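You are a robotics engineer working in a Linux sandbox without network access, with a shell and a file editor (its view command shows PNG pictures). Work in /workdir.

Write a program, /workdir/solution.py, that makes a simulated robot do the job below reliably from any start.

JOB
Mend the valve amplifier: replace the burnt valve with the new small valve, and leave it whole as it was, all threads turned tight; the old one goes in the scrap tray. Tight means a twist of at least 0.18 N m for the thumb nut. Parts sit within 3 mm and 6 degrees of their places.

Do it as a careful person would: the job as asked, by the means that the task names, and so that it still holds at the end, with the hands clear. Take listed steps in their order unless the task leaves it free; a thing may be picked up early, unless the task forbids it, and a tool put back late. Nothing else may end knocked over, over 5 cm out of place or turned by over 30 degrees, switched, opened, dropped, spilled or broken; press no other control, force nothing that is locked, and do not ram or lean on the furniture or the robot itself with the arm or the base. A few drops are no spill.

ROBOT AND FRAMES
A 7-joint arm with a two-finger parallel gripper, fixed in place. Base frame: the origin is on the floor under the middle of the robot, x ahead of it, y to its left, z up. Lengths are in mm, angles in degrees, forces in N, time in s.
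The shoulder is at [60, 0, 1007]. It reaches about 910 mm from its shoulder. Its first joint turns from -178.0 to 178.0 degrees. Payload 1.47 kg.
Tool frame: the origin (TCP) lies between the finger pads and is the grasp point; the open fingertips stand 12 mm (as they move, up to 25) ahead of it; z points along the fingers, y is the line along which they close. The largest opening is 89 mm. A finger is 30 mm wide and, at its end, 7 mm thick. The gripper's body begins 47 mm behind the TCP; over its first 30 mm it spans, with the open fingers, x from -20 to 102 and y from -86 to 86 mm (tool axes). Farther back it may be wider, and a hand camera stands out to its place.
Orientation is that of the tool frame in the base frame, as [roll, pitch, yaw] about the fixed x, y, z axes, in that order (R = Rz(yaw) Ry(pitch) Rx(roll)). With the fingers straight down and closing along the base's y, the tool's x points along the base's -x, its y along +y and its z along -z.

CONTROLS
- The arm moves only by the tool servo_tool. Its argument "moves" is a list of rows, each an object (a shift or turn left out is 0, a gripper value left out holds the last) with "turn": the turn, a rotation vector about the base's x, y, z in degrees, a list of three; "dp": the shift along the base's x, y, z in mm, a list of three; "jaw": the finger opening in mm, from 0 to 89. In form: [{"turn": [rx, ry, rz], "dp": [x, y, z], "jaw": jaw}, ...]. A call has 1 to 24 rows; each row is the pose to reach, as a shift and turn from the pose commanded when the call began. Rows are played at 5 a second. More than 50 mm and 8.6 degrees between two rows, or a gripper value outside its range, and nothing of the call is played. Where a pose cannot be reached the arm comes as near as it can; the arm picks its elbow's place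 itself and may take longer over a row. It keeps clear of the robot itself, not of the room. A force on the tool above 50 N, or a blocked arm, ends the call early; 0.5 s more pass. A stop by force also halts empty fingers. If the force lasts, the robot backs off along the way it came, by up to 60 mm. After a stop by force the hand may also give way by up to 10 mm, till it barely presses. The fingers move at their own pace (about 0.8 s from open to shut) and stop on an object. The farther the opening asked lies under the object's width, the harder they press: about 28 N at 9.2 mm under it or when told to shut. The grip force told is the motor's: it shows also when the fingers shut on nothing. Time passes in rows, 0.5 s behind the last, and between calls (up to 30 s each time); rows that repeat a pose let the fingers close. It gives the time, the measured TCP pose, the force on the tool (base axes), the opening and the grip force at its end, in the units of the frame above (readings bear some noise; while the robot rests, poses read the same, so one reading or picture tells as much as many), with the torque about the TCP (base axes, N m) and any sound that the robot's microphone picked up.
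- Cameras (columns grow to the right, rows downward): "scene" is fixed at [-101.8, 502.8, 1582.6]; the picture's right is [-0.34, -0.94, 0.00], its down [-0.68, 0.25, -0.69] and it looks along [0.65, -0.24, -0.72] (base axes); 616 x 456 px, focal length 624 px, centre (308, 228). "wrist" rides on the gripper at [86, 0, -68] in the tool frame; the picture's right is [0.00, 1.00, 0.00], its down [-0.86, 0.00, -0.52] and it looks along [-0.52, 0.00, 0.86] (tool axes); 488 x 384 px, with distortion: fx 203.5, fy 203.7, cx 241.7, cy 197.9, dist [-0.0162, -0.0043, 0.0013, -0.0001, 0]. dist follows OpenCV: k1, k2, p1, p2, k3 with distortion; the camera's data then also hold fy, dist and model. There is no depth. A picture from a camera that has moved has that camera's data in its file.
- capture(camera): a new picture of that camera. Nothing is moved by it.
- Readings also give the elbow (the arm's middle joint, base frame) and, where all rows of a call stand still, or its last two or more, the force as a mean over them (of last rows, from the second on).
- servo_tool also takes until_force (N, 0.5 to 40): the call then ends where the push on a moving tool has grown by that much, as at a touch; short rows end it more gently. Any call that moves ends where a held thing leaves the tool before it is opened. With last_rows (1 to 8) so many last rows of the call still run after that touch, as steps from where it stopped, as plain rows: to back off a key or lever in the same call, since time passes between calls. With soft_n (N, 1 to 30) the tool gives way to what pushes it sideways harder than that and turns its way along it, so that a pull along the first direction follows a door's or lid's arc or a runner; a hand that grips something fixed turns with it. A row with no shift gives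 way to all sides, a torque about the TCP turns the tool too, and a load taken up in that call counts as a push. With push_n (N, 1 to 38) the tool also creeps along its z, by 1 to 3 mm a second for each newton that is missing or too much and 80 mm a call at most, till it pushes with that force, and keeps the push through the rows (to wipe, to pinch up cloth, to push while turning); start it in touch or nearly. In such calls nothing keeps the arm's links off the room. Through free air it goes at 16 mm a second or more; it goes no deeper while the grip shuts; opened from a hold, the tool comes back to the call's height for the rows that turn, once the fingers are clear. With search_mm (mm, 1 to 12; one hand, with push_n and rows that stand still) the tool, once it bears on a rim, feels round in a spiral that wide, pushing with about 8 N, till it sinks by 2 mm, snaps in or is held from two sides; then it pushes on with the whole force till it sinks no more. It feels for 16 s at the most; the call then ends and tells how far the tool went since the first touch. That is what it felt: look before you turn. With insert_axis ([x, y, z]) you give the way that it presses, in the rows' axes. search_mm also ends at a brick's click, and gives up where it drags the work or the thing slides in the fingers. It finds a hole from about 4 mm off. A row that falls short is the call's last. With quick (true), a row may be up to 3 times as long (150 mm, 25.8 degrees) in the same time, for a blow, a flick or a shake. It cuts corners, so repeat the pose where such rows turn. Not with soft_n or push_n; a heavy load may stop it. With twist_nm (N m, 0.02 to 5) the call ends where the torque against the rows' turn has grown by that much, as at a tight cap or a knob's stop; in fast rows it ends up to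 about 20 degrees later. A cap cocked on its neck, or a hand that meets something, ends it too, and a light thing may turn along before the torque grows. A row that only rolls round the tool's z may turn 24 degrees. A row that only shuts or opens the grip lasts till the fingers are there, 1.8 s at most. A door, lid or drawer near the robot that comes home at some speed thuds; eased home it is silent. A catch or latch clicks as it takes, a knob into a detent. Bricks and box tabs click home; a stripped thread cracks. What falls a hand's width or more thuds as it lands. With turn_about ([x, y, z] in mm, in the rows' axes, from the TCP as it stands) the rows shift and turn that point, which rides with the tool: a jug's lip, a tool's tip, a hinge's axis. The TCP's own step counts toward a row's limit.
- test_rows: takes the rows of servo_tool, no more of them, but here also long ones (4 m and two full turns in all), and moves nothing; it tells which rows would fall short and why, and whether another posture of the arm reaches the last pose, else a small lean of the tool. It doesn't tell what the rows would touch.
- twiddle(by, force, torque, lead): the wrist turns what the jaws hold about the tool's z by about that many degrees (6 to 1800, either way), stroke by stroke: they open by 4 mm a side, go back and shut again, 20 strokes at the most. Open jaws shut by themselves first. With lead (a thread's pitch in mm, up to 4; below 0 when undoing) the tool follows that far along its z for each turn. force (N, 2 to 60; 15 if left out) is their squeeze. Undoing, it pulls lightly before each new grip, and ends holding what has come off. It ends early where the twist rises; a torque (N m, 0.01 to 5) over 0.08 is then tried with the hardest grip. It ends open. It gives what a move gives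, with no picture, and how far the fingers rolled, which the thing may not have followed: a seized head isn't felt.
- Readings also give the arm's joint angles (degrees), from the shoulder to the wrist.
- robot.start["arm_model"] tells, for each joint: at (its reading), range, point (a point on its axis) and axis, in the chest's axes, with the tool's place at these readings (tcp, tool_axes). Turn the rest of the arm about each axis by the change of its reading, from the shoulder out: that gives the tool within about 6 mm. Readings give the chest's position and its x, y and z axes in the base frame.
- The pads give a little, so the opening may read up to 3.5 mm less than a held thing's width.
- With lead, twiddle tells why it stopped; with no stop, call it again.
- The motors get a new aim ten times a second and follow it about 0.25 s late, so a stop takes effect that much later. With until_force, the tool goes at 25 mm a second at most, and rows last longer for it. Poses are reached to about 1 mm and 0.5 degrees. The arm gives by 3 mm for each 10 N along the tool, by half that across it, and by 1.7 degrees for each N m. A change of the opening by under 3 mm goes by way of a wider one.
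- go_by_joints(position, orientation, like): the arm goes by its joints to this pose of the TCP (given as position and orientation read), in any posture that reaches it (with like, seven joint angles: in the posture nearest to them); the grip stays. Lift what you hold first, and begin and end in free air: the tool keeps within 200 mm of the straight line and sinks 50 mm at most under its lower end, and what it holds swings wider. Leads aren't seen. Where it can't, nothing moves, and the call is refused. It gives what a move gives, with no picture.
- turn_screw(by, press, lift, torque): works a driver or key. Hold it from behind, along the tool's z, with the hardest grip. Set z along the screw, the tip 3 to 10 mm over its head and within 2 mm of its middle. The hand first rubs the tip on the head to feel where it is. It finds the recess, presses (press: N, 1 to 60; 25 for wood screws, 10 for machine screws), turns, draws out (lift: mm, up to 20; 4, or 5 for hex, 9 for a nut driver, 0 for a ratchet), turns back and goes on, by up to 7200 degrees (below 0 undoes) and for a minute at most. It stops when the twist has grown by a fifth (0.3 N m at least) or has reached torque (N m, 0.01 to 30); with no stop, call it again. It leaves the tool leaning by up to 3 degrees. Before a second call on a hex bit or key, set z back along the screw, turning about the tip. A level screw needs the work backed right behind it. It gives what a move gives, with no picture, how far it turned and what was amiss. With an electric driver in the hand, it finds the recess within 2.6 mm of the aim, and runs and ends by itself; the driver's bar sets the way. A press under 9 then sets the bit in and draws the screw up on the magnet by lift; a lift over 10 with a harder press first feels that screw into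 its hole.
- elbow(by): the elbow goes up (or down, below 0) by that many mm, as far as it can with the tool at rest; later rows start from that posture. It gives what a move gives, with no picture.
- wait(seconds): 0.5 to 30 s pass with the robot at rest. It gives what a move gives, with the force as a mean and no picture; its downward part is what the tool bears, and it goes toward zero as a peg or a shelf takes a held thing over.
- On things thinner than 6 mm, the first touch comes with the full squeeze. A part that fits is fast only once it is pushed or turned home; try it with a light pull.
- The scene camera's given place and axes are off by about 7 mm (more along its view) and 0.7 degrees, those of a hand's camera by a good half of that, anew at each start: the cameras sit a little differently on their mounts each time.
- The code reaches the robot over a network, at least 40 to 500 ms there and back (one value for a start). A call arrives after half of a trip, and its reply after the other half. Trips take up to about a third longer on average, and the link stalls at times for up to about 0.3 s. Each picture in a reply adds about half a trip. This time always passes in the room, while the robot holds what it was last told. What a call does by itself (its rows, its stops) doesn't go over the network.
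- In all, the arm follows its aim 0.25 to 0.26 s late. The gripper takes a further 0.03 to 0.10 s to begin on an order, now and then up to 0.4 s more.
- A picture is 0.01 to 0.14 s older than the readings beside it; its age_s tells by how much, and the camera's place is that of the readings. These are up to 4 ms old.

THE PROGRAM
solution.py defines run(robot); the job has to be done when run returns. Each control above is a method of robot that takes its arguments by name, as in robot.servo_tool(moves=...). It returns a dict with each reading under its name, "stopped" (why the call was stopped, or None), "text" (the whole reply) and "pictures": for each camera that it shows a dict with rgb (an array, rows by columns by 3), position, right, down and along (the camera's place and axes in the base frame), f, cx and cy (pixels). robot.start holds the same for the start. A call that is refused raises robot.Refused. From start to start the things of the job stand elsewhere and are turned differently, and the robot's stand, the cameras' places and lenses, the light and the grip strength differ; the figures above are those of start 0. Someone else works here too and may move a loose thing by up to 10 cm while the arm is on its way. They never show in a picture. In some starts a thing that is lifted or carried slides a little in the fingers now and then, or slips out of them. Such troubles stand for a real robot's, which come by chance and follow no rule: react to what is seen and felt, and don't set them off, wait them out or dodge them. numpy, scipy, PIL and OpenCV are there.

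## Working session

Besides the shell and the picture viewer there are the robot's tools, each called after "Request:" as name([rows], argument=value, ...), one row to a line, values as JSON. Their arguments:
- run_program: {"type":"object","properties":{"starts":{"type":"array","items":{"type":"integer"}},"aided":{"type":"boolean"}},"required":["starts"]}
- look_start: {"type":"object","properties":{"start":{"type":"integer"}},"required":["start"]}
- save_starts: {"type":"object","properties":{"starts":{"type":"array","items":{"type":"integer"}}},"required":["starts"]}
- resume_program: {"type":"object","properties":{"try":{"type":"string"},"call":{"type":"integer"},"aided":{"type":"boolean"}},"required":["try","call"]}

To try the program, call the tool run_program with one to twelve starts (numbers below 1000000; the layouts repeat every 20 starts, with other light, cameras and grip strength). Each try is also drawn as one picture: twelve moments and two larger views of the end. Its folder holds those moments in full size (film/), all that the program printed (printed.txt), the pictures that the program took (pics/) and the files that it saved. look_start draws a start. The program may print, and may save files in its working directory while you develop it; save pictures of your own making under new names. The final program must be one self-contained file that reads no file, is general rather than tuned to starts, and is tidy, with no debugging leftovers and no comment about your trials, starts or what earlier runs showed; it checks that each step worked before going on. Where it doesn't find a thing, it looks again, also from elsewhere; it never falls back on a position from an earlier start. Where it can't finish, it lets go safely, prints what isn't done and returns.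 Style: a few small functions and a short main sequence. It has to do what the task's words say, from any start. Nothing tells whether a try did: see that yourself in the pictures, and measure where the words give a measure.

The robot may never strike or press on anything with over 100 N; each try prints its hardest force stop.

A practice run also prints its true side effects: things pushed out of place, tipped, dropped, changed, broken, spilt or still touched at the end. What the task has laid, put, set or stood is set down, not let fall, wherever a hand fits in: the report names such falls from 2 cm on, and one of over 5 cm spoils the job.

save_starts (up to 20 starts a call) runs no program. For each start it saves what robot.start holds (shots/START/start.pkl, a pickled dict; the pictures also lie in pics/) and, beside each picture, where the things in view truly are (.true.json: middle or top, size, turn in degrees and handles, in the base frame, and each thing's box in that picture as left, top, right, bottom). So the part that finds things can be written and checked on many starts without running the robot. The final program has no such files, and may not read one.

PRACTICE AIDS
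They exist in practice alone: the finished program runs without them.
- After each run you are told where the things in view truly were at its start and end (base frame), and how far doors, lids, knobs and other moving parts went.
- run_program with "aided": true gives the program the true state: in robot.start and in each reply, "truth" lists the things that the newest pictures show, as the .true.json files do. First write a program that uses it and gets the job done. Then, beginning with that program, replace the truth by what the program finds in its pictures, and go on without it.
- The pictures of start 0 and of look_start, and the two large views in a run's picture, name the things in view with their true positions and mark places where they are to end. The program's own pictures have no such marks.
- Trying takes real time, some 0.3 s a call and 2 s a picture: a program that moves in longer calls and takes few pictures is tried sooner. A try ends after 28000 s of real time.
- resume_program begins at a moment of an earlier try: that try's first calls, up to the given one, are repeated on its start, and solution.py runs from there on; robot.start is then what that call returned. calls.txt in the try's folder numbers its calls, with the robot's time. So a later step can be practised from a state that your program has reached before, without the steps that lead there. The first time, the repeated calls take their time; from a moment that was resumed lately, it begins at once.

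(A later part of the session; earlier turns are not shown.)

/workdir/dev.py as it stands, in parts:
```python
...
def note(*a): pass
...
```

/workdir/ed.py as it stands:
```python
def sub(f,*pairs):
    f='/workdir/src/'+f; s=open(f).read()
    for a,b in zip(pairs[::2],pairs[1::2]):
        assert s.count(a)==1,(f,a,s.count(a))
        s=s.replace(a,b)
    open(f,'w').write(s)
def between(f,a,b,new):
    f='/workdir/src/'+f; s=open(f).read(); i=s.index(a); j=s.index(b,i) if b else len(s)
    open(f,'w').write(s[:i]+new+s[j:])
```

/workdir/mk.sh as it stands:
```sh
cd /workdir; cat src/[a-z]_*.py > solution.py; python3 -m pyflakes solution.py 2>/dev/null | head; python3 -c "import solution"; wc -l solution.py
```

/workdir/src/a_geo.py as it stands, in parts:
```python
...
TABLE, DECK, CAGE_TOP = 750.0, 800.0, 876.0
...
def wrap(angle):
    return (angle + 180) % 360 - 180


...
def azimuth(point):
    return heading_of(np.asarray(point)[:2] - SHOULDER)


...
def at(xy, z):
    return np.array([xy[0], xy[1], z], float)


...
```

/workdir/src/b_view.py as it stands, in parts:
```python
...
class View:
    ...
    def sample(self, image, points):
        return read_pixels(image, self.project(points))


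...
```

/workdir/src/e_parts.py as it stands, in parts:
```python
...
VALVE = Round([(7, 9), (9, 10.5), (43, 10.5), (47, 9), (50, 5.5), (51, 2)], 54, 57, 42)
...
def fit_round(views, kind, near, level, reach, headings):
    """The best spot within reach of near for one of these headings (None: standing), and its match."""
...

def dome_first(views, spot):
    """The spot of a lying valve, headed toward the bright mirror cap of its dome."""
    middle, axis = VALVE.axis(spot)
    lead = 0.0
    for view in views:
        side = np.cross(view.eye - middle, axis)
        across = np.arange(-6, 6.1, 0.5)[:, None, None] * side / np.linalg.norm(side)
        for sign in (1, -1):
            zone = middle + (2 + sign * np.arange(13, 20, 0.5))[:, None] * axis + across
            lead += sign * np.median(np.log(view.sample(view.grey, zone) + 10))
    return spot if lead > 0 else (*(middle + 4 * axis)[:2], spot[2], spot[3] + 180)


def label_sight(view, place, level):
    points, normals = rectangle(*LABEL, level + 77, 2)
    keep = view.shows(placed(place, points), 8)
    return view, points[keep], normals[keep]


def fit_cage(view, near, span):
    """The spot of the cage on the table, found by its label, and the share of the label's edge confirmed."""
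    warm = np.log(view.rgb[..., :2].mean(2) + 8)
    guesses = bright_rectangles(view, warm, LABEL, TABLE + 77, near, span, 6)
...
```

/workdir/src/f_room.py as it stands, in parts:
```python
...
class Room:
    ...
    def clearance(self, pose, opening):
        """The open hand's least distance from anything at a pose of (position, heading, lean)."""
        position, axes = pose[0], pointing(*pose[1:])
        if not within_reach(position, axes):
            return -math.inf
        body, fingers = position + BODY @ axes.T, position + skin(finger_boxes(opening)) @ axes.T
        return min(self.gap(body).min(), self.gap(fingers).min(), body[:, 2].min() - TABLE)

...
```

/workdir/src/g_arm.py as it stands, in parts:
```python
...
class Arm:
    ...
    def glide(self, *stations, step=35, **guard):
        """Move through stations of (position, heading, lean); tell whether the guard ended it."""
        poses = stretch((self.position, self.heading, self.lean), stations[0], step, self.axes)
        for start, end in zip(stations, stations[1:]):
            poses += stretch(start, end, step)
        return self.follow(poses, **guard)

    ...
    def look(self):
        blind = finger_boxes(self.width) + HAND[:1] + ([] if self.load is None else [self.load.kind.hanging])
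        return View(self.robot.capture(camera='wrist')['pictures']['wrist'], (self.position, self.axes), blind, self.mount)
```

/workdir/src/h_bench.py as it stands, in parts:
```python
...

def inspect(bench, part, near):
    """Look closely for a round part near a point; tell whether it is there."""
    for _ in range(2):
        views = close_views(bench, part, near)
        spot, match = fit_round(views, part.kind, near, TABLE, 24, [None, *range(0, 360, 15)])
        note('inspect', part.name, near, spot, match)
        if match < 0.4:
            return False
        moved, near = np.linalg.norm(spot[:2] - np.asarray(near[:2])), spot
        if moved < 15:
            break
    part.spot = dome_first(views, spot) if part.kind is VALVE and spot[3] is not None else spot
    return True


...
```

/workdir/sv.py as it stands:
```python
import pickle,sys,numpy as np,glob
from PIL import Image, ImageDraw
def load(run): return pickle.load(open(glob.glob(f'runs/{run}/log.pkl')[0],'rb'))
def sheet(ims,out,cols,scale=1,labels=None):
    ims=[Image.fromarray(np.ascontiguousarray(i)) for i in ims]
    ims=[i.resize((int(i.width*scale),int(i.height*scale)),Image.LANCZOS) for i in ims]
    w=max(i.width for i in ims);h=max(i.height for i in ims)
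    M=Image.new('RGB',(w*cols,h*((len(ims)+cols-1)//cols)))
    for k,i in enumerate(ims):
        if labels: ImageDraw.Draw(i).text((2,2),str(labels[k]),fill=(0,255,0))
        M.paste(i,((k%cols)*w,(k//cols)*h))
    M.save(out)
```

```bash
cd /workdir && cat src/i_hands.py src/z_dev.py ed.py lg.sh dev.py
```

```text
# ---------------------------------------------------------------- taking and setting down

def reach_down(arm, pose, opening):
    """Bring the open fingers down round a part."""
    arm.jaw = opening
    position, heading, lean = pose
    arm.glide((at(position, arm.position[2]), heading, lean))
    if arm.glide(pose, step=10, until_force=6):
        raise Trouble('the fingers met something on the way down')
    arm.settle(*pose)


def touch_down(arm, pose, force):
    """Lower what is held toward a pose until it bears; tell how far above the pose it came to rest."""
    position, above = pose[0], (pose[0] + (0, 0, 16), *pose[1:])
    if not arm.glide(above, step=10, until_force=4):
        arm.settle(*above)
        if not arm.shift((0, 0, -30), 1.5, until_force=force):
            raise Trouble('nothing took the weight')
    return arm.position[2] - position[2]


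def let_go(arm):
    """Ease off the push, open the fingers and rise clear."""
    arm.shift((0, 0, np.clip(0.4 * (arm.feel()[2] - 1), 0, 8)), 4)
    arm.release()
    arm.shift((0, 0, 36), 12)


def pick(bench, part):
    """Take a loose part off the table."""
    arm = bench.arm
    locate(bench, part)
    if part.left_at:
        pose, opening, standing = part.left_at, part.kind.opening, 0
    else:
        pose, opening, standing = choose_grasp(bench.room(part), part.kind, part.spot)
    note('grasp', part.name, part.spot, pose, opening, standing)
    if pose[2]:
        arm.glide((at(pose[0], 940), *pose[1:]))
    reach_down(arm, pose, opening)
    middle, axis = part.kind.axis(part.spot)
    part.middle, part.axis = (middle - pose[0]) @ pointing(*pose[1:]), axis @ pointing(*pose[1:])
    part.standing, part.taken = standing, pose[2]
    arm.grip(part)
    part.spot = part.left_at = None
    arm.shift((0, 0, 20), 7)


def choose_parking(bench, part):
    """A free spot for the held part, standing if this hold allows, and the hand's pose for it."""
    room, kind, stands = bench.room(), part.kind, abs(part.standing) <= 50
    lean = part.standing if stands else part.taken
    for point, heading in room.parking(kind, bench.amp):
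        axes = pointing(heading, lean)
        spot = (*point, TABLE, heading if part is bench.cage else None if stands else heading_of(axes @ part.axis))
        pose = kind.axis(spot)[0] - axes @ part.middle, heading, lean
        handy = stands or abs(wrap(spot[3] + 180 - azimuth(spot))) < 70
        if handy and within_reach(pose[0], axes, 25) and room.clearance(pose, kind.opening) > 10:
            if stands or abs(choose_grasp(room, kind, spot)[2]) <= 50:
                return spot, pose
    raise Trouble(f'there is no room for the {part.name}')


def park(bench, part):
    """Set the held part down on the mat."""
    arm = bench.arm
    spot, (position, heading, lean) = choose_parking(bench, part)
    note('park', part.name, spot, position, heading, lean)
    arm.travel(position + (0, 0, 85), heading, lean)
    if touch_down(arm, (position, heading, lean), 2.5) > 14:
        raise Trouble('something is in the way on the mat')
    part.spot, part.left_at = spot, (position, heading, 0) if lean == 0 == part.standing else None
    let_go(arm)


def stand_ready(bench, part):
    """Bring a loose part to where the upright hand can take it standing."""
    for _ in range(4):
        if bench.arm.load is None:
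            pick(bench, part)
        if part.standing == 0:
            return
        park(bench, part)
    raise Trouble(f'the {part.name} does not stay upright')


# ---------------------------------------------------------------- the steps of the job

def go_over(bench, part, height, roll=None):
    """Hover over a part's home, with the fingers across the amplifier or at a roll from the bearing."""
    def pose():
        point = placed(bench.amp, part.home[:2])
        along = min(bench.amp[2], bench.amp[2] + 180, key=lambda h: abs(wrap(h - azimuth(bench.amp))))
        return at(point, height), along if roll is None else azimuth(point) + roll, 0

    if bench.arm.load is not bench.cage:
        check_amp(bench, pose()[1])
    bench.arm.travel(*pose())
    return at(pose()[0], part.home[2] + part.kind.grip), *pose()[1:]


def holds_fast(arm, free):
    """Whether a light pull meets resistance."""
    arm.shift((0, 0, 3), 3, rest=3)
    note('pull', arm.force - free)
    return arm.force[2] - free[2] < -2


def unscrew(bench, nut):
    arm = bench.arm
    seat = go_over(bench, nut, 935, -STROKE / 2)
    free = arm.feel()
    reach_down(arm, seat, NUT.opening)
    for _ in range(14):
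        arm.grip(nut)
        arm.roll(STROKE, PITCH)
        if not holds_fast(arm, free):
            nut.fitted = False
            nut.held_upright()
            arm.shift((0, 0, 20), 5)
            return
        arm.shift((0, 0, -3), 3)
        arm.release()
        arm.roll(-STROKE)
    raise Trouble('the thumb nut does not come off')


def lift_off(bench, part):
    arm = bench.arm
    seat = go_over(bench, part, 935)
    reach_down(arm, seat, part.kind.opening)
    arm.grip(part)
    if arm.shift((0, 0, 18), 2, until_force=22) or arm.shift((0, 0, 70), 10, until_force=10):
        raise Trouble(f'the {part.name} does not come off')
    part.fitted = False
    part.held_upright()


def remove(bench, part):
    """Take a part off the amplifier and set it on the mat."""
    if part.fitted:
        (unscrew if part.kind is NUT else lift_off)(bench, part)
    if bench.arm.load is part:
        park(bench, part)


def look_for_tray(bench):
    for bearing in (azimuth(bench.amp) - 25, azimuth(bench.amp), azimuth(bench.amp) + 25):
        bench.tray = find_tray(overview(bench, bearing), bench.mat)
        if bench.tray is not None:
            return
    raise Trouble('the scrap tray is not to be seen')


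def scrap(bench, part):
    """Pull the burnt valve and set it in the tray."""
    arm = bench.arm
    if part.fitted:
        lift_off(bench, part)
    elif arm.load is None:
        pick(bench, part)
    for _ in range(3):
        if bench.tray is None:
            look_for_tray(bench)
        arm.travel(at(bench.tray, TRAVEL), azimuth(bench.tray))
        bench.tray = find_tray(arm.look(), bench.mat)
        if bench.tray is not None:
            break
    else:
        raise Trouble('the scrap tray is not seen well enough')
    position = at(bench.tray, TABLE + 4 + VALVE.grip)
    arm.travel(position + (0, 0, 50), azimuth(position))
    if touch_down(arm, (position, azimuth(position), 0), 2.5) > 14:
        raise Trouble('the burnt valve does not reach the floor of the tray')
    let_go(arm)


def fit(bench, part, force):
    """Put a part in its place and press it home."""
    arm = bench.arm
    stand_ready(bench, part)
    seat = go_over(bench, part, TRAVEL if part is bench.cage else 950)
    high = touch_down(arm, seat, force)
    note('fit', part.name, high)
    if high > 2.5:
        raise Trouble(f'the {part.name} does not go home')
    part.fitted = True
    let_go(arm)


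def twist(arm):
    """The twist that the hand bears about the vertical, as a mean of several readings."""
    readings = []
    for _ in range(4):
        arm.shift((0, 0, 0), 1)
        readings.append(arm.reply['ft_torque'][2])
    return float(np.mean(readings))


def tighten(arm, nut):
    arm.release()
    arm.roll(wrap(azimuth(arm.position) + 60 - arm.heading))
    idle = twist(arm)
    arm.grip(nut)
    arm.set_jaw(0)
    for _ in range(14):
        arm.roll(-7)
        reached = twist(arm) - idle
        note('twist', reached)
        if reached > 0.23:
            return
    if reached < 0.19:
        raise Trouble('the thumb nut does not get tight')


def screw_on(bench, nut):
    arm = bench.arm
    stand_ready(bench, nut)
    seat = go_over(bench, nut, 935, STROKE / 2)
    free = arm.feel()
    high = touch_down(arm, seat, 2.5) - 6
    note('fit', nut.name, high)
    if high > 2.5:
        raise Trouble('the thumb nut does not go on its stud')
    turned = 0
    for stroke in range(14):
        stopped, angle = arm.roll(-STROKE, PITCH, twist_nm=0.12)
        turned -= angle
        note('stroke', stopped, turned, arm.position)
        if stroke == 0:
            if not holds_fast(arm, free):
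                raise Trouble('the thumb nut has not taken the thread')
            arm.shift((0, 0, -3), 3)
            nut.fitted = True
        if stopped and turned > 1700:
            break
        arm.release()
        arm.roll(-angle)
        arm.grip(nut)
    else:
        raise Trouble('the thumb nut does not run down')
    tighten(arm, nut)
    arm.release()
    arm.shift((0, 0, 36), 12)


def prepare(bench):
    """Look over the bench and have the new valve standing within reach."""
    bench.tray = find_tray(survey(bench), bench.mat) 
    search(bench, bench.new)
    for _ in range(3):
        if choose_grasp(bench.room(bench.new), VALVE, bench.new.spot)[2] == 0:
            return
        pick(bench, bench.new)
        park(bench, bench.new)


def attempt(bench, step, *arguments):
    """Do a step; after trouble, back off and try it again."""
    arm = bench.arm
    for tries_left in (2, 1, 0):
        try:
            return step(bench, *arguments)
        except Trouble as trouble:
            note('TROUBLE', trouble)
            print(f'Trouble: {trouble}.')
            if arm.load is not None and arm.load.fitted:
                arm.release()
            arm.glide((at(arm.position, TRAVEL), arm.heading, arm.lean), step=20)
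            if not tries_left:
                raise


def run(robot):
    bench = Bench(robot)
    try:
        attempt(bench, prepare)
        for part in (*bench.nuts, bench.cage, bench.can):
            attempt(bench, remove, part)
        attempt(bench, scrap, bench.old)
        attempt(bench, fit, bench.new, 13)
        attempt(bench, fit, bench.can, 9)
        attempt(bench, check_amp, azimuth(bench.amp))
        attempt(bench, fit, bench.cage, 3)
        for nut in bench.nuts:
            attempt(bench, screw_on, nut)
        check_amp(bench, azimuth(bench.amp))
        print('Done.')
    except Trouble as trouble:
        print(f'Not done: {trouble}.')


# ---- development only
import pickle, traceback, time
LOG, PICS = [], []
def fmt(x):
    if isinstance(x, (tuple, list, np.ndarray)): return '[' + ' '.join(fmt(y) for y in x) + ']'
    if isinstance(x, (float, np.floating)): return ('%.2f' % x) if abs(x) < 10 else ('%.1f' % x)
    return str(x)
def note(*a): LOG.append('  # ' + ' '.join(fmt(x) for x in a))
class Proxy:
    def __init__(s, robot): s.r, s.start, s.Refused, s.n, s.last = robot, robot.start, robot.Refused, 0, robot.start
    def __getattr__(s, name):
        def call(**kw):
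            r = getattr(s.r, name)(**kw); s.n += 1
            where = '>'.join(f.name for f in traceback.extract_stack()[:-1] if f.name not in ('run', '_run', 'attempt', 'play', 'follow', '<module>', '<genexpr>', '<lambda>') and 'solution' in f.filename)
            if name == 'capture':
                p = dict(r['pictures'][kw['camera']]); p['rgb'] = cv2.imencode('.png', np.asarray(p['rgb'], np.uint8))[1]
                PICS.append(dict(n=s.n, where=where, pic=p, truth=r.get('truth'), position=s.last['position'], orientation=s.last['orientation'], width=s.last['gripper_width'], mount=BENCH[0].arm.mount, amp=BENCH[0].amp, mat=BENCH[0].mat, load=BENCH[0].arm.load and BENCH[0].arm.load.name, caged=BENCH[0].cage.fitted))
                LOG.append(f'{s.n} {where} PIC {len(PICS) - 1} ' + ' '.join('%s%s' % (t['name'].split()[-1], fmt([int(v) for v in t.get('centre', t.get('top'))] + [int(t.get('yaw', 0)), t.get('tilt', 0)])) for t in r.get('truth') or []))
            elif 'position' in r:
                s.last = r
                extra = [l for l in r['text'].split('\n') if not l.startswith(('t:', 'position', 'orientation', 'wrist_force', 'mean force', 'ft_torque', 'gripper_width', 'finger_force', 'joint angles', 'chest', 'elbow', 'joints allow', 'stops so far', 'truth'))]
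                LOG.append(f"{s.n} {where} t{r['t']:.0f} {fmt(r['position'])} F{fmt(r.get('mean force', r['wrist_force']))} T{r['ft_torque'][2]} w{r['gripper_width']} J{fmt([int(j) for j in r['joint angles']])} " + ' | '.join(extra)[:260])
            return r
        return call
BENCH = []
_Bench = Bench
def Bench(robot):
    BENCH.append(_Bench(robot)); return BENCH[0]
_run = run
def run(robot):
    try:
        _run(Proxy(robot))
    except Exception:
        LOG.append(traceback.format_exc()); print(traceback.format_exc()[-400:])
    open('log.txt', 'w').write('\n'.join(LOG) + '\n'); pickle.dump(PICS, open('pics.pkl', 'wb'))
def sub(f,*pairs):
    f='/workdir/src/'+f; s=open(f).read()
    for a,b in zip(pairs[::2],pairs[1::2]):
        assert s.count(a)==1,(f,a,s.count(a))
        s=s.replace(a,b)
    open(f,'w').write(s)
def between(f,a,b,new):
    f='/workdir/src/'+f; s=open(f).read(); i=s.index(a); j=s.index(b,i) if b else len(s)
    open(f,'w').write(s[:i]+new+s[j:])
# lg.sh run from to : compact log
sed -n "${2:-1},${3:-9999}p" runs/$1/log.txt | sed 's/ J\[[^]]*\]//; s/the force on the tool changed by as much as was asked.*/UF/; s/prepare>//' | cut -c1-${4:-170}
import glob,pickle,time
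for f in sorted(glob.glob('/workdir/src/[a-y]_*.py')): exec(compile(open(f).read(),f,'exec'))
from sv import sheet
def mk(l,opening=89):
    R=Rotation.from_euler('xyz',l[4],degrees=True).as_matrix()
    return View(l[1],(np.array(l[3]),R),finger_boxes(opening)+HAND[:1])
def surveys():
    for d in sorted(glob.glob('runs/01[78]*'),key=lambda d:int(d.split('start')[1])):
        L=pickle.load(open(d+'/log.pkl','rb')); T={}
        for l in L:
            for t in l[2]:
                T[t['name']]=t
                if t['name']=='thumb nut': T.setdefault('nuts',set()).add(tuple(t['centre'][:2]))
        yield int(d.split('start')[1]),{l[0]:mk(l) for l in L},T
def calibrated():
    import os
    cal=pickle.load(open('cal.pkl','rb')) if os.path.exists('cal.pkl') else {}
    for s,V,T in surveys():
        A=T['valve amplifier']; tp=np.array([*A['centre'][:2],A['yaw']])
        vs=[V[k] for k in ('over','high','hover-80','hover0','hover80')]
        p1,q=fit_amp(vs[0],tp,True,True)
        if s not in cal: cal[s]=calibrate(vs,p1); pickle.dump(cal,open('cal.pkl','wb'))
        p2,m=cal[s]
        for v in V.values(): v.correct(m)
        yield s,V,T,p2
def crop(v,P,half=32,scale=4,gain=1.0):
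    uv=v.project(np.array(P,float)); c=cv2.getRectSubPix(v.rgb,(2*half,2*half),tuple(map(float,uv.round())))
    return cv2.resize(np.clip(255*(c*gain/255)**0.7,0,255).astype(np.uint8),None,fx=scale,fy=scale,interpolation=cv2.INTER_CUBIC)
def note(*a): pass
KINDS={'thumb nut':NUT,'cage':Cage(),'shield can':CAN,'burnt valve':VALVE,'new valve':VALVE}
def pics(run): return pickle.load(open(f'runs/{run}/pics.pkl','rb'))
def view_of(e,mount=None):
    p=dict(e['pic']); p['rgb']=cv2.imdecode(p['rgb'],1)
    R=Rotation.from_euler('xyz',e['orientation'],degrees=True).as_matrix()
    return View(p,(np.array(e['position']),R),finger_boxes(e['width'])+HAND[:1]+([KINDS[e['load']].hanging] if e['load'] else []),e['mount'] if mount is None else mount)
def gam(im): return np.clip(255*(np.asarray(im)/255)**0.7,0,255).astype(np.uint8).copy()
def dots(im,px,c=(0,255,0)):
    for q in px: cv2.circle(im,tuple(map(int,np.round(q))),1,c,-1)
```

```bash
cd /workdir && cat t13.py t14.py t15.py; cat sv.py; ls runs | tail -30; cat start0/pics/000_scene.true.json 2>/dev/null | head -60; ls shots/0/pics; nproc; free -g
```

```text
from dev import *
D=[]
for d in sorted(glob.glob('runs/022*')):
    P=pics(d[5:]); last=None
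    for i,e in enumerate(P):
        tv=[t for t in e['truth'] if t['name']=='small valve']
        if not tv or e['load'] or e['position'][2]>930 or tv[0]['tilt']<80: continue
        tv=tv[0]; v=view_of(e); c=np.array(tv['centre'],float)
        if np.linalg.norm(c[:2]-e['position'][:2])>40: continue
        sp,m=fit_round([v],VALVE,c[:2],750,6,[tv['yaw']+90,tv['yaw']-90])
        mid,ax=VALVE.axis(sp); mid=mid+2*ax
        a=at(unit(tv['yaw']+(-90 if int(d.split('start')[1])%20==4 else 90)),0); a=ax*np.sign(ax@a)
        side=np.cross(v.eye-mid,a); side/=np.linalg.norm(side)
        Q=mid+np.arange(-34,34.1,0.5)[None,:,None]*a+np.arange(-15,15.1,0.5)[:,None,None]*side
        D.append(dict(run=d[5:],i=i,c=tuple(c),z=e['position'][2],m=m,patch=v.sample(v.rgb,Q),off=mid-c))
pickle.dump(D,open('dome.pkl','wb')); print(len(D),np.percentile([x['m'] for x in D],[0,5,25,50]))
ims=[np.clip(255*(x['patch']/(2.6*np.median(x['patch'][20:40,55:80])))**0.9,0,255).astype(np.uint8) for x in D[::3]]
sheet(ims,'view/a.png',10,1,[f"{3*k} {int(x['z'])}" for k,x in enumerate(D[::3])])
import pickle,numpy as np,itertools
from scipy import ndimage
from scipy.optimize import minimize
D=pickle.load(open('dome.pkl','rb'))
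A=np.arange(-34,34.1,0.5); B=np.arange(-15,15.1,0.5)
def maps(x):
    p=np.log(x['patch']+10); g=np.log(x['patch'].mean(2)+10)
    body=np.median(g[np.abs(B)<=7][:,np.abs(A)<=7]); gy,gx=np.gradient(g)
    t=p-g[...,None]; t=np.linalg.norm(t-np.median(t[np.abs(B)<=7][:,np.abs(A)<=7].reshape(-1,3),0),axis=-1)
    return dict(hi=np.maximum(g-body,0),lo=np.maximum(body-g,0),ga=np.abs(gx),gc=np.abs(gy),tint=t,dev=np.abs(g-body))
names=[];X=[]
bins=[(6,13),(9,16),(13,20),(16,23),(20,27),(24,31),(8,24),(10,20)]; bands=[(0,3),(0,6),(3.5,7),(7,9)]
for x in D:
    M=maps(x); r=[];names=[]
    for k,m in M.items():
        for a0,a1 in bins:
            for b0,b1 in bands:
                rows=m[(np.abs(B)>=b0)&(np.abs(B)<=b1)]
                r.append(rows[:,(A>=a0)&(A<=a1)].mean()-rows[:,(-A>=a0)&(-A<=a1)].mean()); names.append(f'{k} a{a0}-{a1} b{b0}-{b1}')
    X.append(r)
X=np.array(X); sd=np.sqrt((X**2).mean(0)); Z=X/sd
key=[(x['run'],x['c']) for x in D]; far=np.array([x['z']>900 for x in D])
def fit(cols,idx=slice(None)):
    Y=Z[idx][:,cols]; r=minimize(lambda w:np.logaddexp(0,-Y@w).mean()+0.003*w@w,np.zeros(len(cols))); return r.x,r.fun
cols=[]
for k in range(5):
    best=min(range(Z.shape[1]),key=lambda c:fit(cols+[c])[1]); cols.append(best); w,l=fit(cols); s=Z[:,cols]@w
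    G={}
    for kk,v,f in zip(key,s,far):
        if f: G.setdefault(kk,[]).append(v)
    print([names[c] for c in cols],np.round(w/sd[cols],1),'loss %.3f'%l,'wrong far',(s[far]<0).sum(),'/',far.sum(),'near',(s[~far]<0).sum(),'pairs min',np.round(sorted(np.mean(v[:2]) for v in G.values())[:4],1))
exec(open('t14.py').read().split('names=[];X=[]')[0])
key=[(x['run'],x['c']) for x in D]; far=np.array([x['z']>900 for x in D])
def feats(x,a0,a1,b1,c,sm):
    p=np.log(x['patch']+10); g=p.mean(2)
    g=ndimage.gaussian_filter(g,sm) if sm else g
    body=np.median(g[np.abs(B)<=7][:,np.abs(A)<=7]); gy,gx=np.abs(np.gradient(g))
    t=p-p.mean(2,keepdims=True); t=np.linalg.norm(t-np.median(t[np.abs(B)<=7][:,np.abs(A)<=7].reshape(-1,3),0),axis=-1)
    M=[(gx-gy)/(gx+gy+c),np.minimum(np.maximum(body-g,0),0.3),np.minimum(t,0.2),np.minimum(np.abs(g-body),0.4)]
    z=(np.abs(B)<=b1)[:,None]*(np.sign(A)*((np.abs(A)>=a0)&(np.abs(A)<=a1)))
    return [(m*z).sum()/np.abs(z).sum()*2 for m in M]
res=[]
for a0,a1,b1,c,sm in itertools.product((8,11),(18,21,25),(6,8),(0.02,0.08),(0,1.5)):
    X=np.array([feats(x,a0,a1,b1,c,sm) for x in D]); sd=np.sqrt((X**2).mean(0)); Z=X/sd
    for cols in ([0],[0,1],[0,2],[0,3],[0,1,2],[0,1,2,3]):
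        Y=Z[:,cols]; r=minimize(lambda w:np.logaddexp(0,-Y@w).mean()+0.003*w@w,np.zeros(len(cols))); s=Y@r.x
        G={}
        for kk,v,f in zip(key,s,far):
            if f: G.setdefault(kk,[]).append(v)
        res.append((len(cols),round(r.fun,3),(a0,a1,b1,c,sm),cols,np.round(r.x/sd[cols],1),int((s[far]<0).sum()),int((s[~far]<0).sum()),np.round(sorted(np.mean(v[:2]) for v in G.values())[:4],1)))
for n in (1,2,3,4):
    for r in sorted([r for r in res if r[0]==n],key=lambda r:r[1])[:3]: print(*r)
import pickle,sys,numpy as np,glob
from PIL import Image, ImageDraw
def load(run): return pickle.load(open(glob.glob(f'runs/{run}/log.pkl')[0],'rb'))
def sheet(ims,out,cols,scale=1,labels=None):
    ims=[Image.fromarray(np.ascontiguousarray(i)) for i in ims]
    ims=[i.resize((int(i.width*scale),int(i.height*scale)),Image.LANCZOS) for i in ims]
    w=max(i.width for i in ims);h=max(i.height for i in ims)
    M=Image.new('RGB',(w*cols,h*((len(ims)+cols-1)//cols)))
    for k,i in enumerate(ims):
        if labels: ImageDraw.Draw(i).text((2,2),str(labels[k]),fill=(0,255,0))
        M.paste(i,((k%cols)*w,(k//cols)*h))
    M.save(out)
017_start5
017_start6
017_start7
017_start8
017_start9
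018_start12
018_start13
018_start14
018_start15
018_start16
018_start17
018_start18
018_start19
018_start24
018_start26
019_start0
020_start0
021_start0
021_start12
021_start9
022_start1004
022_start1006
022_start1009
022_start1024
022_start1029
022_start24
022_start26
022_start29
022_start4
022_start6
000_scene.json
000_scene.png
000_scene.true.json
000_wrist.json
000_wrist.png
000_wrist.true.json
2
               total        used        free      shared  buff/cache   available
Mem:               3           0           3           0           0           3
Swap:              0           0           0
```

View /workdir/start0/pics/000_scene.png

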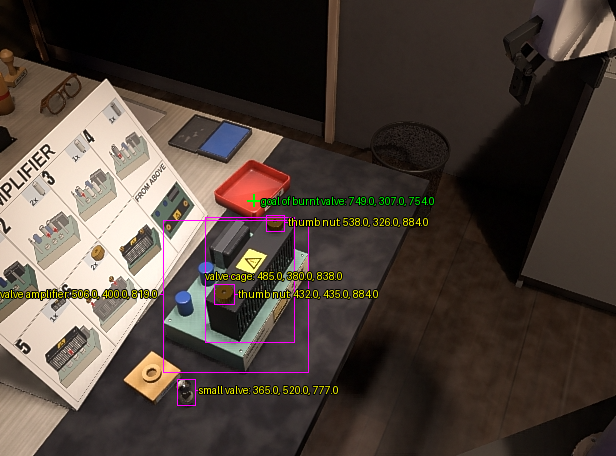

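```bash
cd /workdir && cat > /tmp/e1.py <<'EOF'
import sys; sys.path.insert(0,'/workdir')
from ed import *
between('e_parts.py','\ndef dome_first','def label_sight','''def dome_first(views, spot):
    """The spot of a lying valve, headed toward its mirrored dome and away from its lengthwise pins."""
    def lead(image, near, far, inner, outer):
        zone = (near <= np.abs(a)) & (np.abs(a) <= far) & (inner <= np.abs(b)) & (np.abs(b) <= outer)
        return 2 * np.mean((image * np.sign(a))[zone])

    middle, axis = VALVE.axis(spot)
    a, b = np.meshgrid(np.arange(-25, 25.1, 0.5), np.arange(-7, 7.1, 0.5))
    score = 0.0
    for view in views:
        side = np.cross(view.eye - middle, axis)
        patch = middle + (a[..., None] + 2) * axis + b[..., None] * side / np.linalg.norm(side)
        level = np.log(view.sample(view.grey, patch) + 10)
        across, along = np.abs(np.gradient(level))
        dark = np.maximum(np.median(level[np.abs(a) <= 7]) - level, 0)
        sign = 8.6 * lead(dark, 9, 16, 0, 6) - 63 * lead(across, 8, 24, 3.5, 7) + 34 * lead(along, 13, 20, 0, 3)
        score += sign / np.linalg.norm(view.eye - middle) ** 2
        note('dome', sign)
    return spot if score > 0 else (*(middle + 4 * axis)[:2], spot[2], spot[3] + 180)


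''')
sub('h_bench.py','''    part.spot = dome_first(views, spot) if part.kind is VALVE and spot[3] is not None else spot
    return True
''','''    if part.kind is VALVE and spot[3] is not None:
        views += side_view(bench, part, spot)
        spot = dome_first(views, fit_round(views, VALVE, spot, TABLE, 3, [spot[3], spot[3] + 180])[0])
    part.spot = spot
    return True
''','''def inspect(bench''','''def side_view(bench, part, spot):
    """A picture across a lying part, from as close as there is room."""
    room = bench.room(part)
    for height, side in itertools.product((850, 875, 900), (90, -90)):
        pose = at(spot, height), spot[3] + side, 0
        if abs(wrap(pose[1] - azimuth(spot))) < 130 and room.clearance(pose, bench.arm.jaw) > 12:
            bench.arm.glide((at(spot, 925), *pose[1:]), pose)
            view = bench.arm.look()
            bench.arm.glide((at(spot, 925), *pose[1:]))
            return [view]
    return []


def inspect(bench''')
EOF
python3 /tmp/e1.py && bash mk.sh && grep -n "left the tool" -B8 -A6 runs/021_start9/log.txt | cut -c1-260 | head -40
```

```text
1334 solution.py
419-373 fit>stand_ready>pick>reach_down>glide t793 [165.5 597.2 945.7] F[0.80 0.30 0.10] T-0.01 w72.3 J[100 30 -27 83 14 70 6] 
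420-374 fit>stand_ready>pick>reach_down>glide t799 [163.5 595.6 819.3] F[0.10 0.20 0.10] T0.01 w72.3 J[99 37 -24 92 18 53 3] 
421-375 fit>stand_ready>pick>reach_down>settle t800 [164.7 597.0 819.6] F[-0.10 0.60 0.90] T0.0 w72.3 J[99 37 -24 92 18 53 3] 
422-376 fit>stand_ready>pick>reach_down>settle t802 [164.8 595.9 820.5] F[-0.20 0.30 -0.10] T0.01 w72.3 J[99 37 -24 92 18 54 3] 
423-377 fit>stand_ready>pick>reach_down>settle t802 [166.0 597.1 820.6] F[0.00 0.00 0.80] T0.0 w72.3 J[99 38 -24 91 18 54 4] 
424-378 fit>stand_ready>pick>reach_down>settle t804 [164.0 597.0 819.5] F[-0.10 0.20 0.30] T0.0 w72.3 J[99 37 -24 92 18 53 3] 
425-379 fit>stand_ready>pick>grip>set_jaw t805 [163.7 596.9 819.6] F[0.09 -0.09 0.53] T-0.02 w49.8 J[99 37 -24 92 18 53 3] 
426-380 fit>stand_ready>pick>shift t807 [164.0 596.3 839.1] F[-0.30 -0.60 -1.90] T0.02 w49.8 J[101 36 -26 91 18 56 3] 
427:381 fit>go_over>travel>glide t809 [209.5 560.0 976.5] F[4.30 -0.30 0.60] T0.04 w39.1 J[98 23 -28 88 10 71 -7] stopped in row 9: the held thing left the tool; the commanded pose is now the measured one
428-  # TROUBLE the cage slipped out of the fingers
429-Traceback (most recent call last):
430-  File "solution.py", line 1227, in attempt
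431-    return step(bench, *arguments)
432-  File "solution.py", line 1146, in fit
433-    seat = go_over(bench, part, TRAVEL if part is bench.cage else 950)
```

Request:
run_program(starts=[0,1,2,3,4,5,7,8,9,10,12,13], aided=true)

```text
start 0: the program ran to its end; ended at 162 s after 63 calls; force stops 0; side effects: none; picture: runs/023_start0/film.png
truly, at the start (base frame, mm): valve amplifier middle [506.0, 400.0, 819.0], turned -46.0 degrees; valve cage middle [485.0, 380.0, 838.0], turned -46.0 degrees; tall valve middle [485.0, 380.0, 838.0], turned -46.0 degrees; tall valve middle [513.0, 352.0, 838.0], turned -46.0 degrees; small valve middle [365.0, 520.0, 777.0], turned -57.0 degrees; shield can middle [458.0, 409.0, 833.0], turned -46.0 degrees; thumb nut middle [432.0, 435.0, 884.0], turned -46.0 degrees; thumb nut middle [538.0, 326.0, 884.0], turned -46.0 degrees; scrap top [749.0, 307.0, 754.0], turned -53.0 degrees
truly, at the end (base frame, mm): valve amplifier middle [506.0, 400.0, 819.0], turned -46.0 degrees; valve cage middle [485.0, 380.0, 838.0], turned -46.0 degrees; small valve middle [365.0, 520.0, 777.0], turned -57.0 degrees; thumb nut middle [432.0, 435.0, 884.0], turned -46.0 degrees; thumb nut middle [538.0, 326.0, 884.0], turned -46.0 degrees; scrap top [749.0, 307.0, 754.0], turned -53.0 degrees; valve holder middle [416.0, 560.0, 762.0], turned -54.0 degrees; amplifier leaflet middle [625.0, 611.0, 883.0], turned -40.0 degrees; scrap tray middle [749.0, 307.0, 764.0], turned -53.0 degrees
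Trouble: the amplifier is not seen well enough.
Trouble: the amplifier is not seen well enough.
Trouble: the amplifier is not seen well enough.
Not done: the amplifier is not seen well enough.

start 1: the program ran to its end; ended at 148 s after 63 calls; force stops 0; side effects: none; picture: runs/023_start1/film.png
truly, at the start (base frame, mm): valve amplifier middle [418.0, 350.0, 819.0], turned -52.0 degrees; valve cage middle [396.0, 333.0, 838.0], turned -52.0 degrees; small valve middle [519.0, 475.0, 777.0], turned 48.0 degrees; thumb nut middle [349.0, 392.0, 884.0], turned -52.0 degrees; thumb nut middle [443.0, 273.0, 884.0], turned -52.0 degrees; scrap top [572.0, 187.0, 754.0], turned -84.0 degrees; valve holder middle [454.0, 521.0, 762.0], turned -24.0 degrees; amplifier leaflet middle [603.0, 590.0, 883.0], turned -45.0 degrees
truly, at the end (base frame, mm): valve amplifier middle [418.0, 350.0, 819.0], turned -52.0 degrees; valve cage middle [396.0, 333.0, 838.0], turned -52.0 degrees; small valve middle [519.0, 475.0, 777.0], turned 48.0 degrees; thumb nut middle [349.0, 392.0, 884.0], turned -52.0 degrees; thumb nut middle [443.0, 273.0, 884.0], turned -52.0 degrees; scrap top [572.0, 187.0, 754.0], turned -84.0 degrees; valve holder middle [454.0, 521.0, 762.0], turned -24.0 degrees; scrap tray middle [572.0, 187.0, 764.0], turned -84.0 degrees; amplifier leaflet middle [603.0, 590.0, 883.0], turned -45.0 degrees
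truly, parts that move: black disc case lid turns from 0 (shut) to 170 (open) degrees: -0 at the start, -0 to -0 on the way, -0 at the end
Trouble: the amplifier is not seen well enough.
Trouble: the amplifier is not seen well enough.
Trouble: the amplifier is not seen well enough.
Not done: the amplifier is not seen well enough.

start 2: the program ran to its end; ended at 139 s after 61 calls; force stops 0; side effects: none; picture: runs/023_start2/film.png
truly, at the start (base frame, mm): valve amplifier middle [488.0, 361.0, 819.0], turned -60.0 degrees; valve cage middle [464.0, 347.0, 838.0], turned -60.0 degrees; small valve middle [285.0, 540.0, 777.0], turned 94.0 degrees; shield can middle [444.0, 382.0, 833.0], turned -60.0 degrees; thumb nut middle [426.0, 413.0, 884.0], turned -60.0 degrees; thumb nut middle [502.0, 282.0, 884.0], turned -60.0 degrees; scrap top [627.0, 165.0, 754.0], turned -65.0 degrees
truly, at the end (base frame, mm): valve amplifier middle [488.0, 361.0, 819.0], turned -60.0 degrees; valve cage middle [464.0, 347.0, 838.0], turned -60.0 degrees; small valve middle [285.0, 540.0, 777.0], turned 94.0 degrees; shield can middle [444.0, 382.0, 833.0], turned -60.0 degrees; thumb nut middle [426.0, 413.0, 884.0], turned -60.0 degrees; thumb nut middle [502.0, 282.0, 884.0], turned -60.0 degrees; scrap top [627.0, 165.0, 754.0], turned -65.0 degrees; valve holder middle [314.0, 461.0, 762.0], turned -30.0 degrees; scrap tray middle [627.0, 165.0, 764.0], turned -65.0 degrees; amplifier leaflet middle [643.0, 532.0, 883.0], turned -49.0 degrees
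truly, parts that move: disc write button slides from 0 (shut) to 2 (open) mm: -0 at the start, -0 to -0 on the way, -0 at the end
Trouble: the amplifier is not seen well enough.
Trouble: the amplifier is not seen well enough.
Trouble: the amplifier is not seen well enough.
Not done: the amplifier is not seen well enough.

start 3: the program ran to its end; ended at 140 s after 61 calls; force stops 0; side effects: none; picture: runs/023_start3/film.png
truly, at the start (base frame, mm): valve amplifier middle [470.0, 401.0, 819.0], turned 7.0 degrees; valve cage middle [473.0, 373.0, 838.0], turned 7.0 degrees; tall valve middle [473.0, 373.0, 838.0], turned 7.0 degrees; tall valve middle [513.0, 378.0, 838.0], turned 7.0 degrees; small valve middle [351.0, 526.0, 777.0], turned -61.0 degrees; shield can middle [433.0, 368.0, 833.0], turned 7.0 degrees; thumb nut middle [398.0, 364.0, 884.0], turned 7.0 degrees; thumb nut middle [549.0, 382.0, 884.0], turned 7.0 degrees; scrap top [638.0, 226.0, 754.0], turned -64.0 degrees; scrap tray middle [638.0, 226.0, 764.0], turned -64.0 degrees
truly, at the end (base frame, mm): valve amplifier middle [470.0, 401.0, 819.0], turned 7.0 degrees; valve cage middle [473.0, 373.0, 838.0], turned 7.0 degrees; tall valve middle [473.0, 373.0, 838.0], turned 7.0 degrees; tall valve middle [513.0, 378.0, 838.0], turned 7.0 degrees; small valve middle [351.0, 526.0, 777.0], turned -61.0 degrees; shield can middle [433.0, 368.0, 833.0], turned 7.0 degrees; thumb nut middle [398.0, 364.0, 884.0], turned 7.0 degrees; thumb nut middle [549.0, 382.0, 884.0], turned 7.0 degrees; scrap top [638.0, 226.0, 754.0], turned -64.0 degrees; scrap tray middle [638.0, 226.0, 764.0], turned -64.0 degrees; amplifier leaflet middle [638.0, 585.0, 883.0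], turned -44.0 degrees; valve holder middle [319.0, 627.0, 762.0], turned -13.0 degrees
Trouble: the amplifier is not seen well enough.
Trouble: the amplifier is not seen well enough.
Trouble: the amplifier is not seen well enough.
Not done: the amplifier is not seen well enough.

start 4: the program ran to its end; ended at 263 s after 114 calls; force stops 0; side effects: none; picture: runs/023_start4/film.png
truly, at the start (base frame, mm): valve amplifier middle [380.0, 437.0, 819.0], turned -45.0 degrees; valve cage middle [360.0, 417.0, 838.0], turned -45.0 degrees; small valve middle [280.0, 611.0, 760.0], turned 112.0 degrees; shield can middle [332.0, 445.0, 833.0], turned -45.0 degrees; thumb nut middle [306.0, 470.0, 884.0], turned -45.0 degrees; thumb nut middle [415.0, 363.0, 884.0], turned -45.0 degrees; scrap top [565.0, 275.0, 754.0], turned -65.0 degrees
truly, at the end (base frame, mm): valve amplifier middle [380.0, 437.0, 819.0], turned -45.0 degrees; valve cage middle [360.0, 417.0, 838.0], turned -45.0 degrees; small valve middle [231.0, 353.0, 777.0], turned 75.0 degrees; thumb nut middle [306.0, 470.0, 884.0], turned -45.0 degrees; thumb nut middle [415.0, 363.0, 884.0], turned -45.0 degrees; scrap top [565.0, 275.0, 754.0], turned -65.0 degrees; amplifier leaflet middle [502.0, 613.0, 883.0], turned -44.0 degrees; valve holder middle [220.0, 582.0, 762.0], turned -69.0 degrees; scrap tray middle [565.0, 275.0, 764.0], turned -65.0 degrees
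Trouble: the amplifier is not seen well enough.
Trouble: the amplifier is not seen well enough.
Trouble: the amplifier is not seen well enough.
Not done: the amplifier is not seen well enough.

start 5: the program ran to its end; ended at 170 s after 63 calls; force stops 0; side effects: none; picture: runs/023_start5/film.png
truly, at the start (base frame, mm): valve amplifier middle [410.0, 373.0, 819.0], turned -37.0 degrees; valve cage middle [393.0, 350.0, 838.0], turned -37.0 degrees; tall valve middle [393.0, 350.0, 838.0], turned -37.0 degrees; tall valve middle [424.0, 326.0, 838.0], turned -37.0 degrees; small valve middle [253.0, 666.0, 777.0], turned 122.0 degrees; shield can middle [361.0, 375.0, 833.0], turned -37.0 degrees; thumb nut middle [332.0, 397.0, 884.0], turned -37.0 degrees; thumb nut middle [453.0, 304.0, 884.0], turned -37.0 degrees; scrap top [545.0, 203.0, 754.0], turned -67.0 degrees
truly, at the end (base frame, mm): valve amplifier middle [410.0, 373.0, 819.0], turned -37.0 degrees; valve cage middle [393.0, 350.0, 838.0], turned -37.0 degrees; tall valve middle [393.0, 350.0, 838.0], turned -37.0 degrees; tall valve middle [424.0, 326.0, 838.0], turned -37.0 degrees; small valve middle [253.0, 666.0, 777.0], turned 122.0 degrees; shield can middle [361.0, 375.0, 833.0], turned -37.0 degrees; thumb nut middle [332.0, 397.0, 884.0], turned -37.0 degrees; thumb nut middle [453.0, 304.0, 884.0], turned -37.0 degrees; scrap top [545.0, 203.0, 754.0], turned -67.0 degrees; scrap tray middle [545.0, 203.0, 764.0], turned -67.0 degrees; amplifier leaflet middle [532.0, 590.0, 883.0], turned -45.0 degrees; valve holder middle [277.0, 558.0, 762.0], turned -71.0 degrees
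Trouble: the amplifier is not seen well enough.
Trouble: the amplifier is not seen well enough.
Trouble: the amplifier is not seen well enough.
Not done: the amplifier is not seen well enough.

start 7: the program ran to its end; ended at 151 s after 63 calls; force stops 0; side effects: none; picture: runs/023_start7/film.png
truly, at the start (base frame, mm): valve amplifier middle [525.0, 406.0, 819.0], turned -34.0 degrees; valve cage middle [510.0, 382.0, 838.0], turned -34.0 degrees; tall valve middle [509.0, 382.0, 838.0], turned -34.0 degrees; tall valve middle [543.0, 360.0, 838.0], turned -34.0 degrees; small valve middle [413.0, 513.0, 777.0], turned 180.0 degrees; shield can middle [476.0, 404.0, 833.0], turned -34.0 degrees; thumb nut middle [446.0, 424.0, 884.0], turned -34.0 degrees; thumb nut middle [573.0, 340.0, 884.0], turned -34.0 degrees; scrap top [679.0, 205.0, 754.0], turned -61.0 degrees
truly, at the end (base frame, mm): valve amplifier middle [525.0, 406.0, 819.0], turned -34.0 degrees; valve cage middle [510.0, 382.0, 838.0], turned -34.0 degrees; small valve middle [413.0, 513.0, 777.0], turned 180.0 degrees; thumb nut middle [446.0, 424.0, 884.0], turned -34.0 degrees; thumb nut middle [573.0, 340.0, 884.0], turned -34.0 degrees; scrap top [679.0, 205.0, 754.0], turned -61.0 degrees; scrap tray middle [679.0, 205.0, 764.0], turned -61.0 degrees; valve holder middle [416.0, 618.0, 762.0], turned -26.0 degrees; amplifier leaflet middle [712.0, 532.0, 883.0], turned -47.0 degrees
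Trouble: the amplifier is not seen well enough.
Trouble: the amplifier is not seen well enough.
Trouble: the amplifier is not seen well enough.
Not done: the amplifier is not seen well enough.

start 8: the program ran to its end; ended at 153 s after 63 calls; force stops 0; side effects: none; picture: runs/023_start8/film.png
truly, at the start (base frame, mm): valve amplifier middle [230.0, 351.0, 819.0], turned -39.0 degrees; valve cage middle [212.0, 329.0, 838.0], turned -39.0 degrees; small valve middle [214.0, 630.0, 777.0], turned -54.0 degrees; thumb nut middle [153.0, 377.0, 884.0], turned -39.0 degrees; thumb nut middle [271.0, 282.0, 884.0], turned -39.0 degrees; scrap top [509.0, 266.0, 754.0], turned -74.0 degrees; scrap tray middle [509.0, 266.0, 764.0], turned -74.0 degrees
truly, at the end (base frame, mm): valve amplifier middle [230.0, 351.0, 819.0], turned -39.0 degrees; valve cage middle [212.0, 329.0, 838.0], turned -39.0 degrees; tall valve middle [212.0, 329.0, 838.0], turned -39.0 degrees; tall valve middle [243.0, 304.0, 838.0], turned -39.0 degrees; small valve middle [214.0, 630.0, 777.0], turned -54.0 degrees; shield can middle [181.0, 354.0, 833.0], turned -39.0 degrees; thumb nut middle [153.0, 377.0, 884.0], turned -39.0 degrees; thumb nut middle [271.0, 282.0, 884.0], turned -39.0 degrees; scrap top [509.0, 266.0, 754.0], turned -74.0 degrees; valve holder middle [119.0, 483.0, 762.0], turned -41.0 degrees; amplifier leaflet middle [472.0, 576.0, 883.0], turned -46.0 degrees; scrap tray middle [509.0, 266.0, 764.0], turned -74.0 degrees
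truly, parts that move: disc write button slides from 0 (shut) to 2 (open) mm: -0 at the start, -0 to -0 on the way, -0 at the end
Trouble: the amplifier is not seen well enough.
Trouble: the amplifier is not seen well enough.
Trouble: the amplifier is not seen well enough.
Not done: the amplifier is not seen well enough.

start 9: the program ran to its end; ended at 432 s after 170 calls; force stops 0; side effects: none; picture: runs/023_start9/film.png
truly, at the start (base frame, mm): valve amplifier middle [438.0, 403.0, 819.0], turned -55.0 degrees; valve cage middle [415.0, 387.0, 838.0], turned -55.0 degrees; small valve middle [372.0, 530.0, 761.0], turned -57.0 degrees; shield can middle [393.0, 420.0, 833.0], turned -55.0 degrees; thumb nut middle [372.0, 449.0, 884.0], turned -55.0 degrees; thumb nut middle [458.0, 324.0, 884.0], turned -55.0 degrees; scrap top [604.0, 253.0, 754.0], turned -23.0 degrees; valve holder middle [291.0, 515.0, 762.0], turned -58.0 degrees; amplifier leaflet middle [542.0, 621.0, 883.0], turned -47.0 degrees
truly, at the end (base frame, mm): valve amplifier middle [438.0, 403.0, 819.0], turned -55.0 degrees; valve cage middle [415.0, 387.0, 838.0], turned -55.0 degrees; small valve middle [302.0, 331.0, 777.0], turned -122.0 degrees; thumb nut middle [372.0, 449.0, 884.0], turned -55.0 degrees; thumb nut middle [458.0, 324.0, 884.0], turned -55.0 degrees; scrap top [604.0, 253.0, 754.0], turned -23.0 degrees; valve holder middle [291.0, 515.0, 762.0], turned -58.0 degrees; scrap tray middle [604.0, 253.0, 764.0], turned -23.0 degrees; amplifier leaflet middle [542.0, 621.0, 883.0], turned -47.0 degrees
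Trouble: the fingers met something on the way down.
Trouble: the amplifier is not seen well enough.
Trouble: the amplifier is not seen well enough.
Trouble: the amplifier is not seen well enough.
Not done: the amplifier is not seen well enough.

start 10: the program ran to its end; ended at 145 s after 63 calls; force stops 0; side effects: none; picture: runs/023_start10/film.png
truly, at the start (base frame, mm): valve amplifier middle [622.0, 11.0, 819.0], turned -95.0 degrees; valve cage middle [594.0, 13.0, 838.0], turned -95.0 degrees; small valve middle [735.0, -67.0, 777.0], turned -83.0 degrees; shield can middle [597.0, 53.0, 833.0], turned -95.0 degrees; thumb nut middle [600.0, 89.0, 884.0], turned -95.0 degrees; thumb nut middle [587.0, -62.0, 884.0], turned -95.0 degrees; scrap top [733.0, -233.0, 754.0], turned -113.0 degrees
truly, at the end (base frame, mm): valve amplifier middle [622.0, 11.0, 819.0], turned -95.0 degrees; valve cage middle [594.0, 13.0, 838.0], turned -95.0 degrees; small valve middle [735.0, -67.0, 777.0], turned -83.0 degrees; thumb nut middle [600.0, 89.0, 884.0], turned -95.0 degrees; thumb nut middle [587.0, -62.0, 884.0], turned -95.0 degrees; scrap top [733.0, -233.0, 754.0], turned -113.0 degrees; valve holder middle [760.0, 163.0, 762.0], turned -74.0 degrees; scrap tray middle [733.0, -233.0, 764.0], turned -113.0 degrees; amplifier leaflet middle [935.0, -54.0, 883.0], turned -93.0 degrees
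truly, parts that move: disc write button slides from 0 (shut) to 2 (open) mm: -0 at the start, -0 to -0 on the way, -0 at the end
Trouble: the amplifier is not seen well enough.
Trouble: the amplifier is not seen well enough.
Trouble: the amplifier is not seen well enough.
Not done: the amplifier is not seen well enough.

start 12: the program ran to its end; ended at 446 s after 235 calls; force stops 0; side effects: none; picture: runs/023_start12/film.png
truly, at the start (base frame, mm): valve amplifier middle [499.0, 490.0, 819.0], turned -12.0 degrees; valve cage middle [493.0, 462.0, 838.0], turned -12.0 degrees; tall valve middle [493.0, 462.0, 838.0], turned -12.0 degrees; tall valve middle [532.0, 454.0, 838.0], turned -12.0 degrees; small valve middle [411.0, 726.0, 777.0], turned 61.0 degrees; shield can middle [454.0, 471.0, 833.0], turned -12.0 degrees; thumb nut middle [419.0, 479.0, 884.0], turned -12.0 degrees; thumb nut middle [567.0, 446.0, 884.0], turned -12.0 degrees; scrap top [666.0, 319.0, 754.0], turned -40.0 degrees
truly, at the end (base frame, mm): valve amplifier middle [499.0, 490.0, 819.0], turned -12.0 degrees; valve cage middle [493.0, 462.0, 838.0], turned -12.0 degrees; small valve middle [477.0, 340.0, 777.0], turned 51.0 degrees; shield can middle [454.0, 471.0, 833.0], turned -12.0 degrees; thumb nut middle [296.0, 480.0, 758.0], turned 98.0 degrees; thumb nut middle [533.0, 245.0, 758.0], turned 68.0 degrees; scrap top [666.0, 319.0, 754.0], turned -40.0 degrees; valve holder middle [317.0, 611.0, 762.0], turned -73.0 degrees; scrap tray middle [666.0, 319.0, 764.0], turned -40.0 degrees; amplifier leaflet middle [639.0, 696.0, 883.0], turned -45.0 degrees
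truly, parts that move: disc write button slides from 0 (shut) to 2 (open) mm: -0 at the start, -0 to -0 on the way, -0 at the end; disc writer lid turns from 0 (shut) to 100 (open) degrees: -0 at the start, -0 to -0 on the way, -0 at the end
Trouble: the amplifier is not seen well enough.
Trouble: the amplifier is not seen well enough.
Trouble: the amplifier is not seen well enough.
Not done: the amplifier is not seen well enough.

start 13: the program ran to its end; ended at 316 s after 173 calls; force stops 0; side effects: none; picture: runs/023_start13/film.png
truly, at the start (base frame, mm): valve amplifier middle [535.0, 456.0, 819.0], turned -79.0 degrees; valve cage middle [508.0, 451.0, 838.0], turned -79.0 degrees; tall valve middle [508.0, 451.0, 838.0], turned -79.0 degrees; tall valve middle [516.0, 412.0, 838.0], turned -79.0 degrees; small valve middle [367.0, 699.0, 777.0], turned -123.0 degrees; shield can middle [500.0, 490.0, 833.0], turned -79.0 degrees; thumb nut middle [493.0, 526.0, 884.0], turned -79.0 degrees; thumb nut middle [523.0, 377.0, 884.0], turned -79.0 degrees; scrap top [692.0, 268.0, 754.0], turned -72.0 degrees
truly, at the end (base frame, mm): valve amplifier middle [533.0, 454.0, 819.0], turned -80.0 degrees; valve cage middle [505.0, 450.0, 838.0], turned -80.0 degrees; tall valve middle [505.0, 449.0, 838.0], turned -80.0 degrees; tall valve middle [512.0, 410.0, 838.0], turned -80.0 degrees; small valve middle [385.0, 437.0, 777.0], turned -137.0 degrees; shield can middle [499.0, 489.0, 833.0], turned -80.0 degrees; thumb nut middle [546.0, 257.0, 758.0], turned 6.0 degrees; thumb nut middle [518.0, 374.0, 885.0], turned 159.0 degrees; scrap top [692.0, 268.0, 754.0], turned -72.0 degrees; valve holder middle [336.0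, 616.0, 762.0], turned -41.0 degrees; scrap tray middle [692.0, 268.0, 764.0], turned -72.0 degrees; amplifier leaflet middle [728.0, 603.0, 883.0], turned -45.0 degrees
Trouble: the thumb nut slipped out of the fingers.
Trouble: the amplifier is not seen well enough.
Trouble: the amplifier is not seen well enough.
Trouble: the amplifier is not seen well enough.
Not done: the amplifier is not seen well enough.
```

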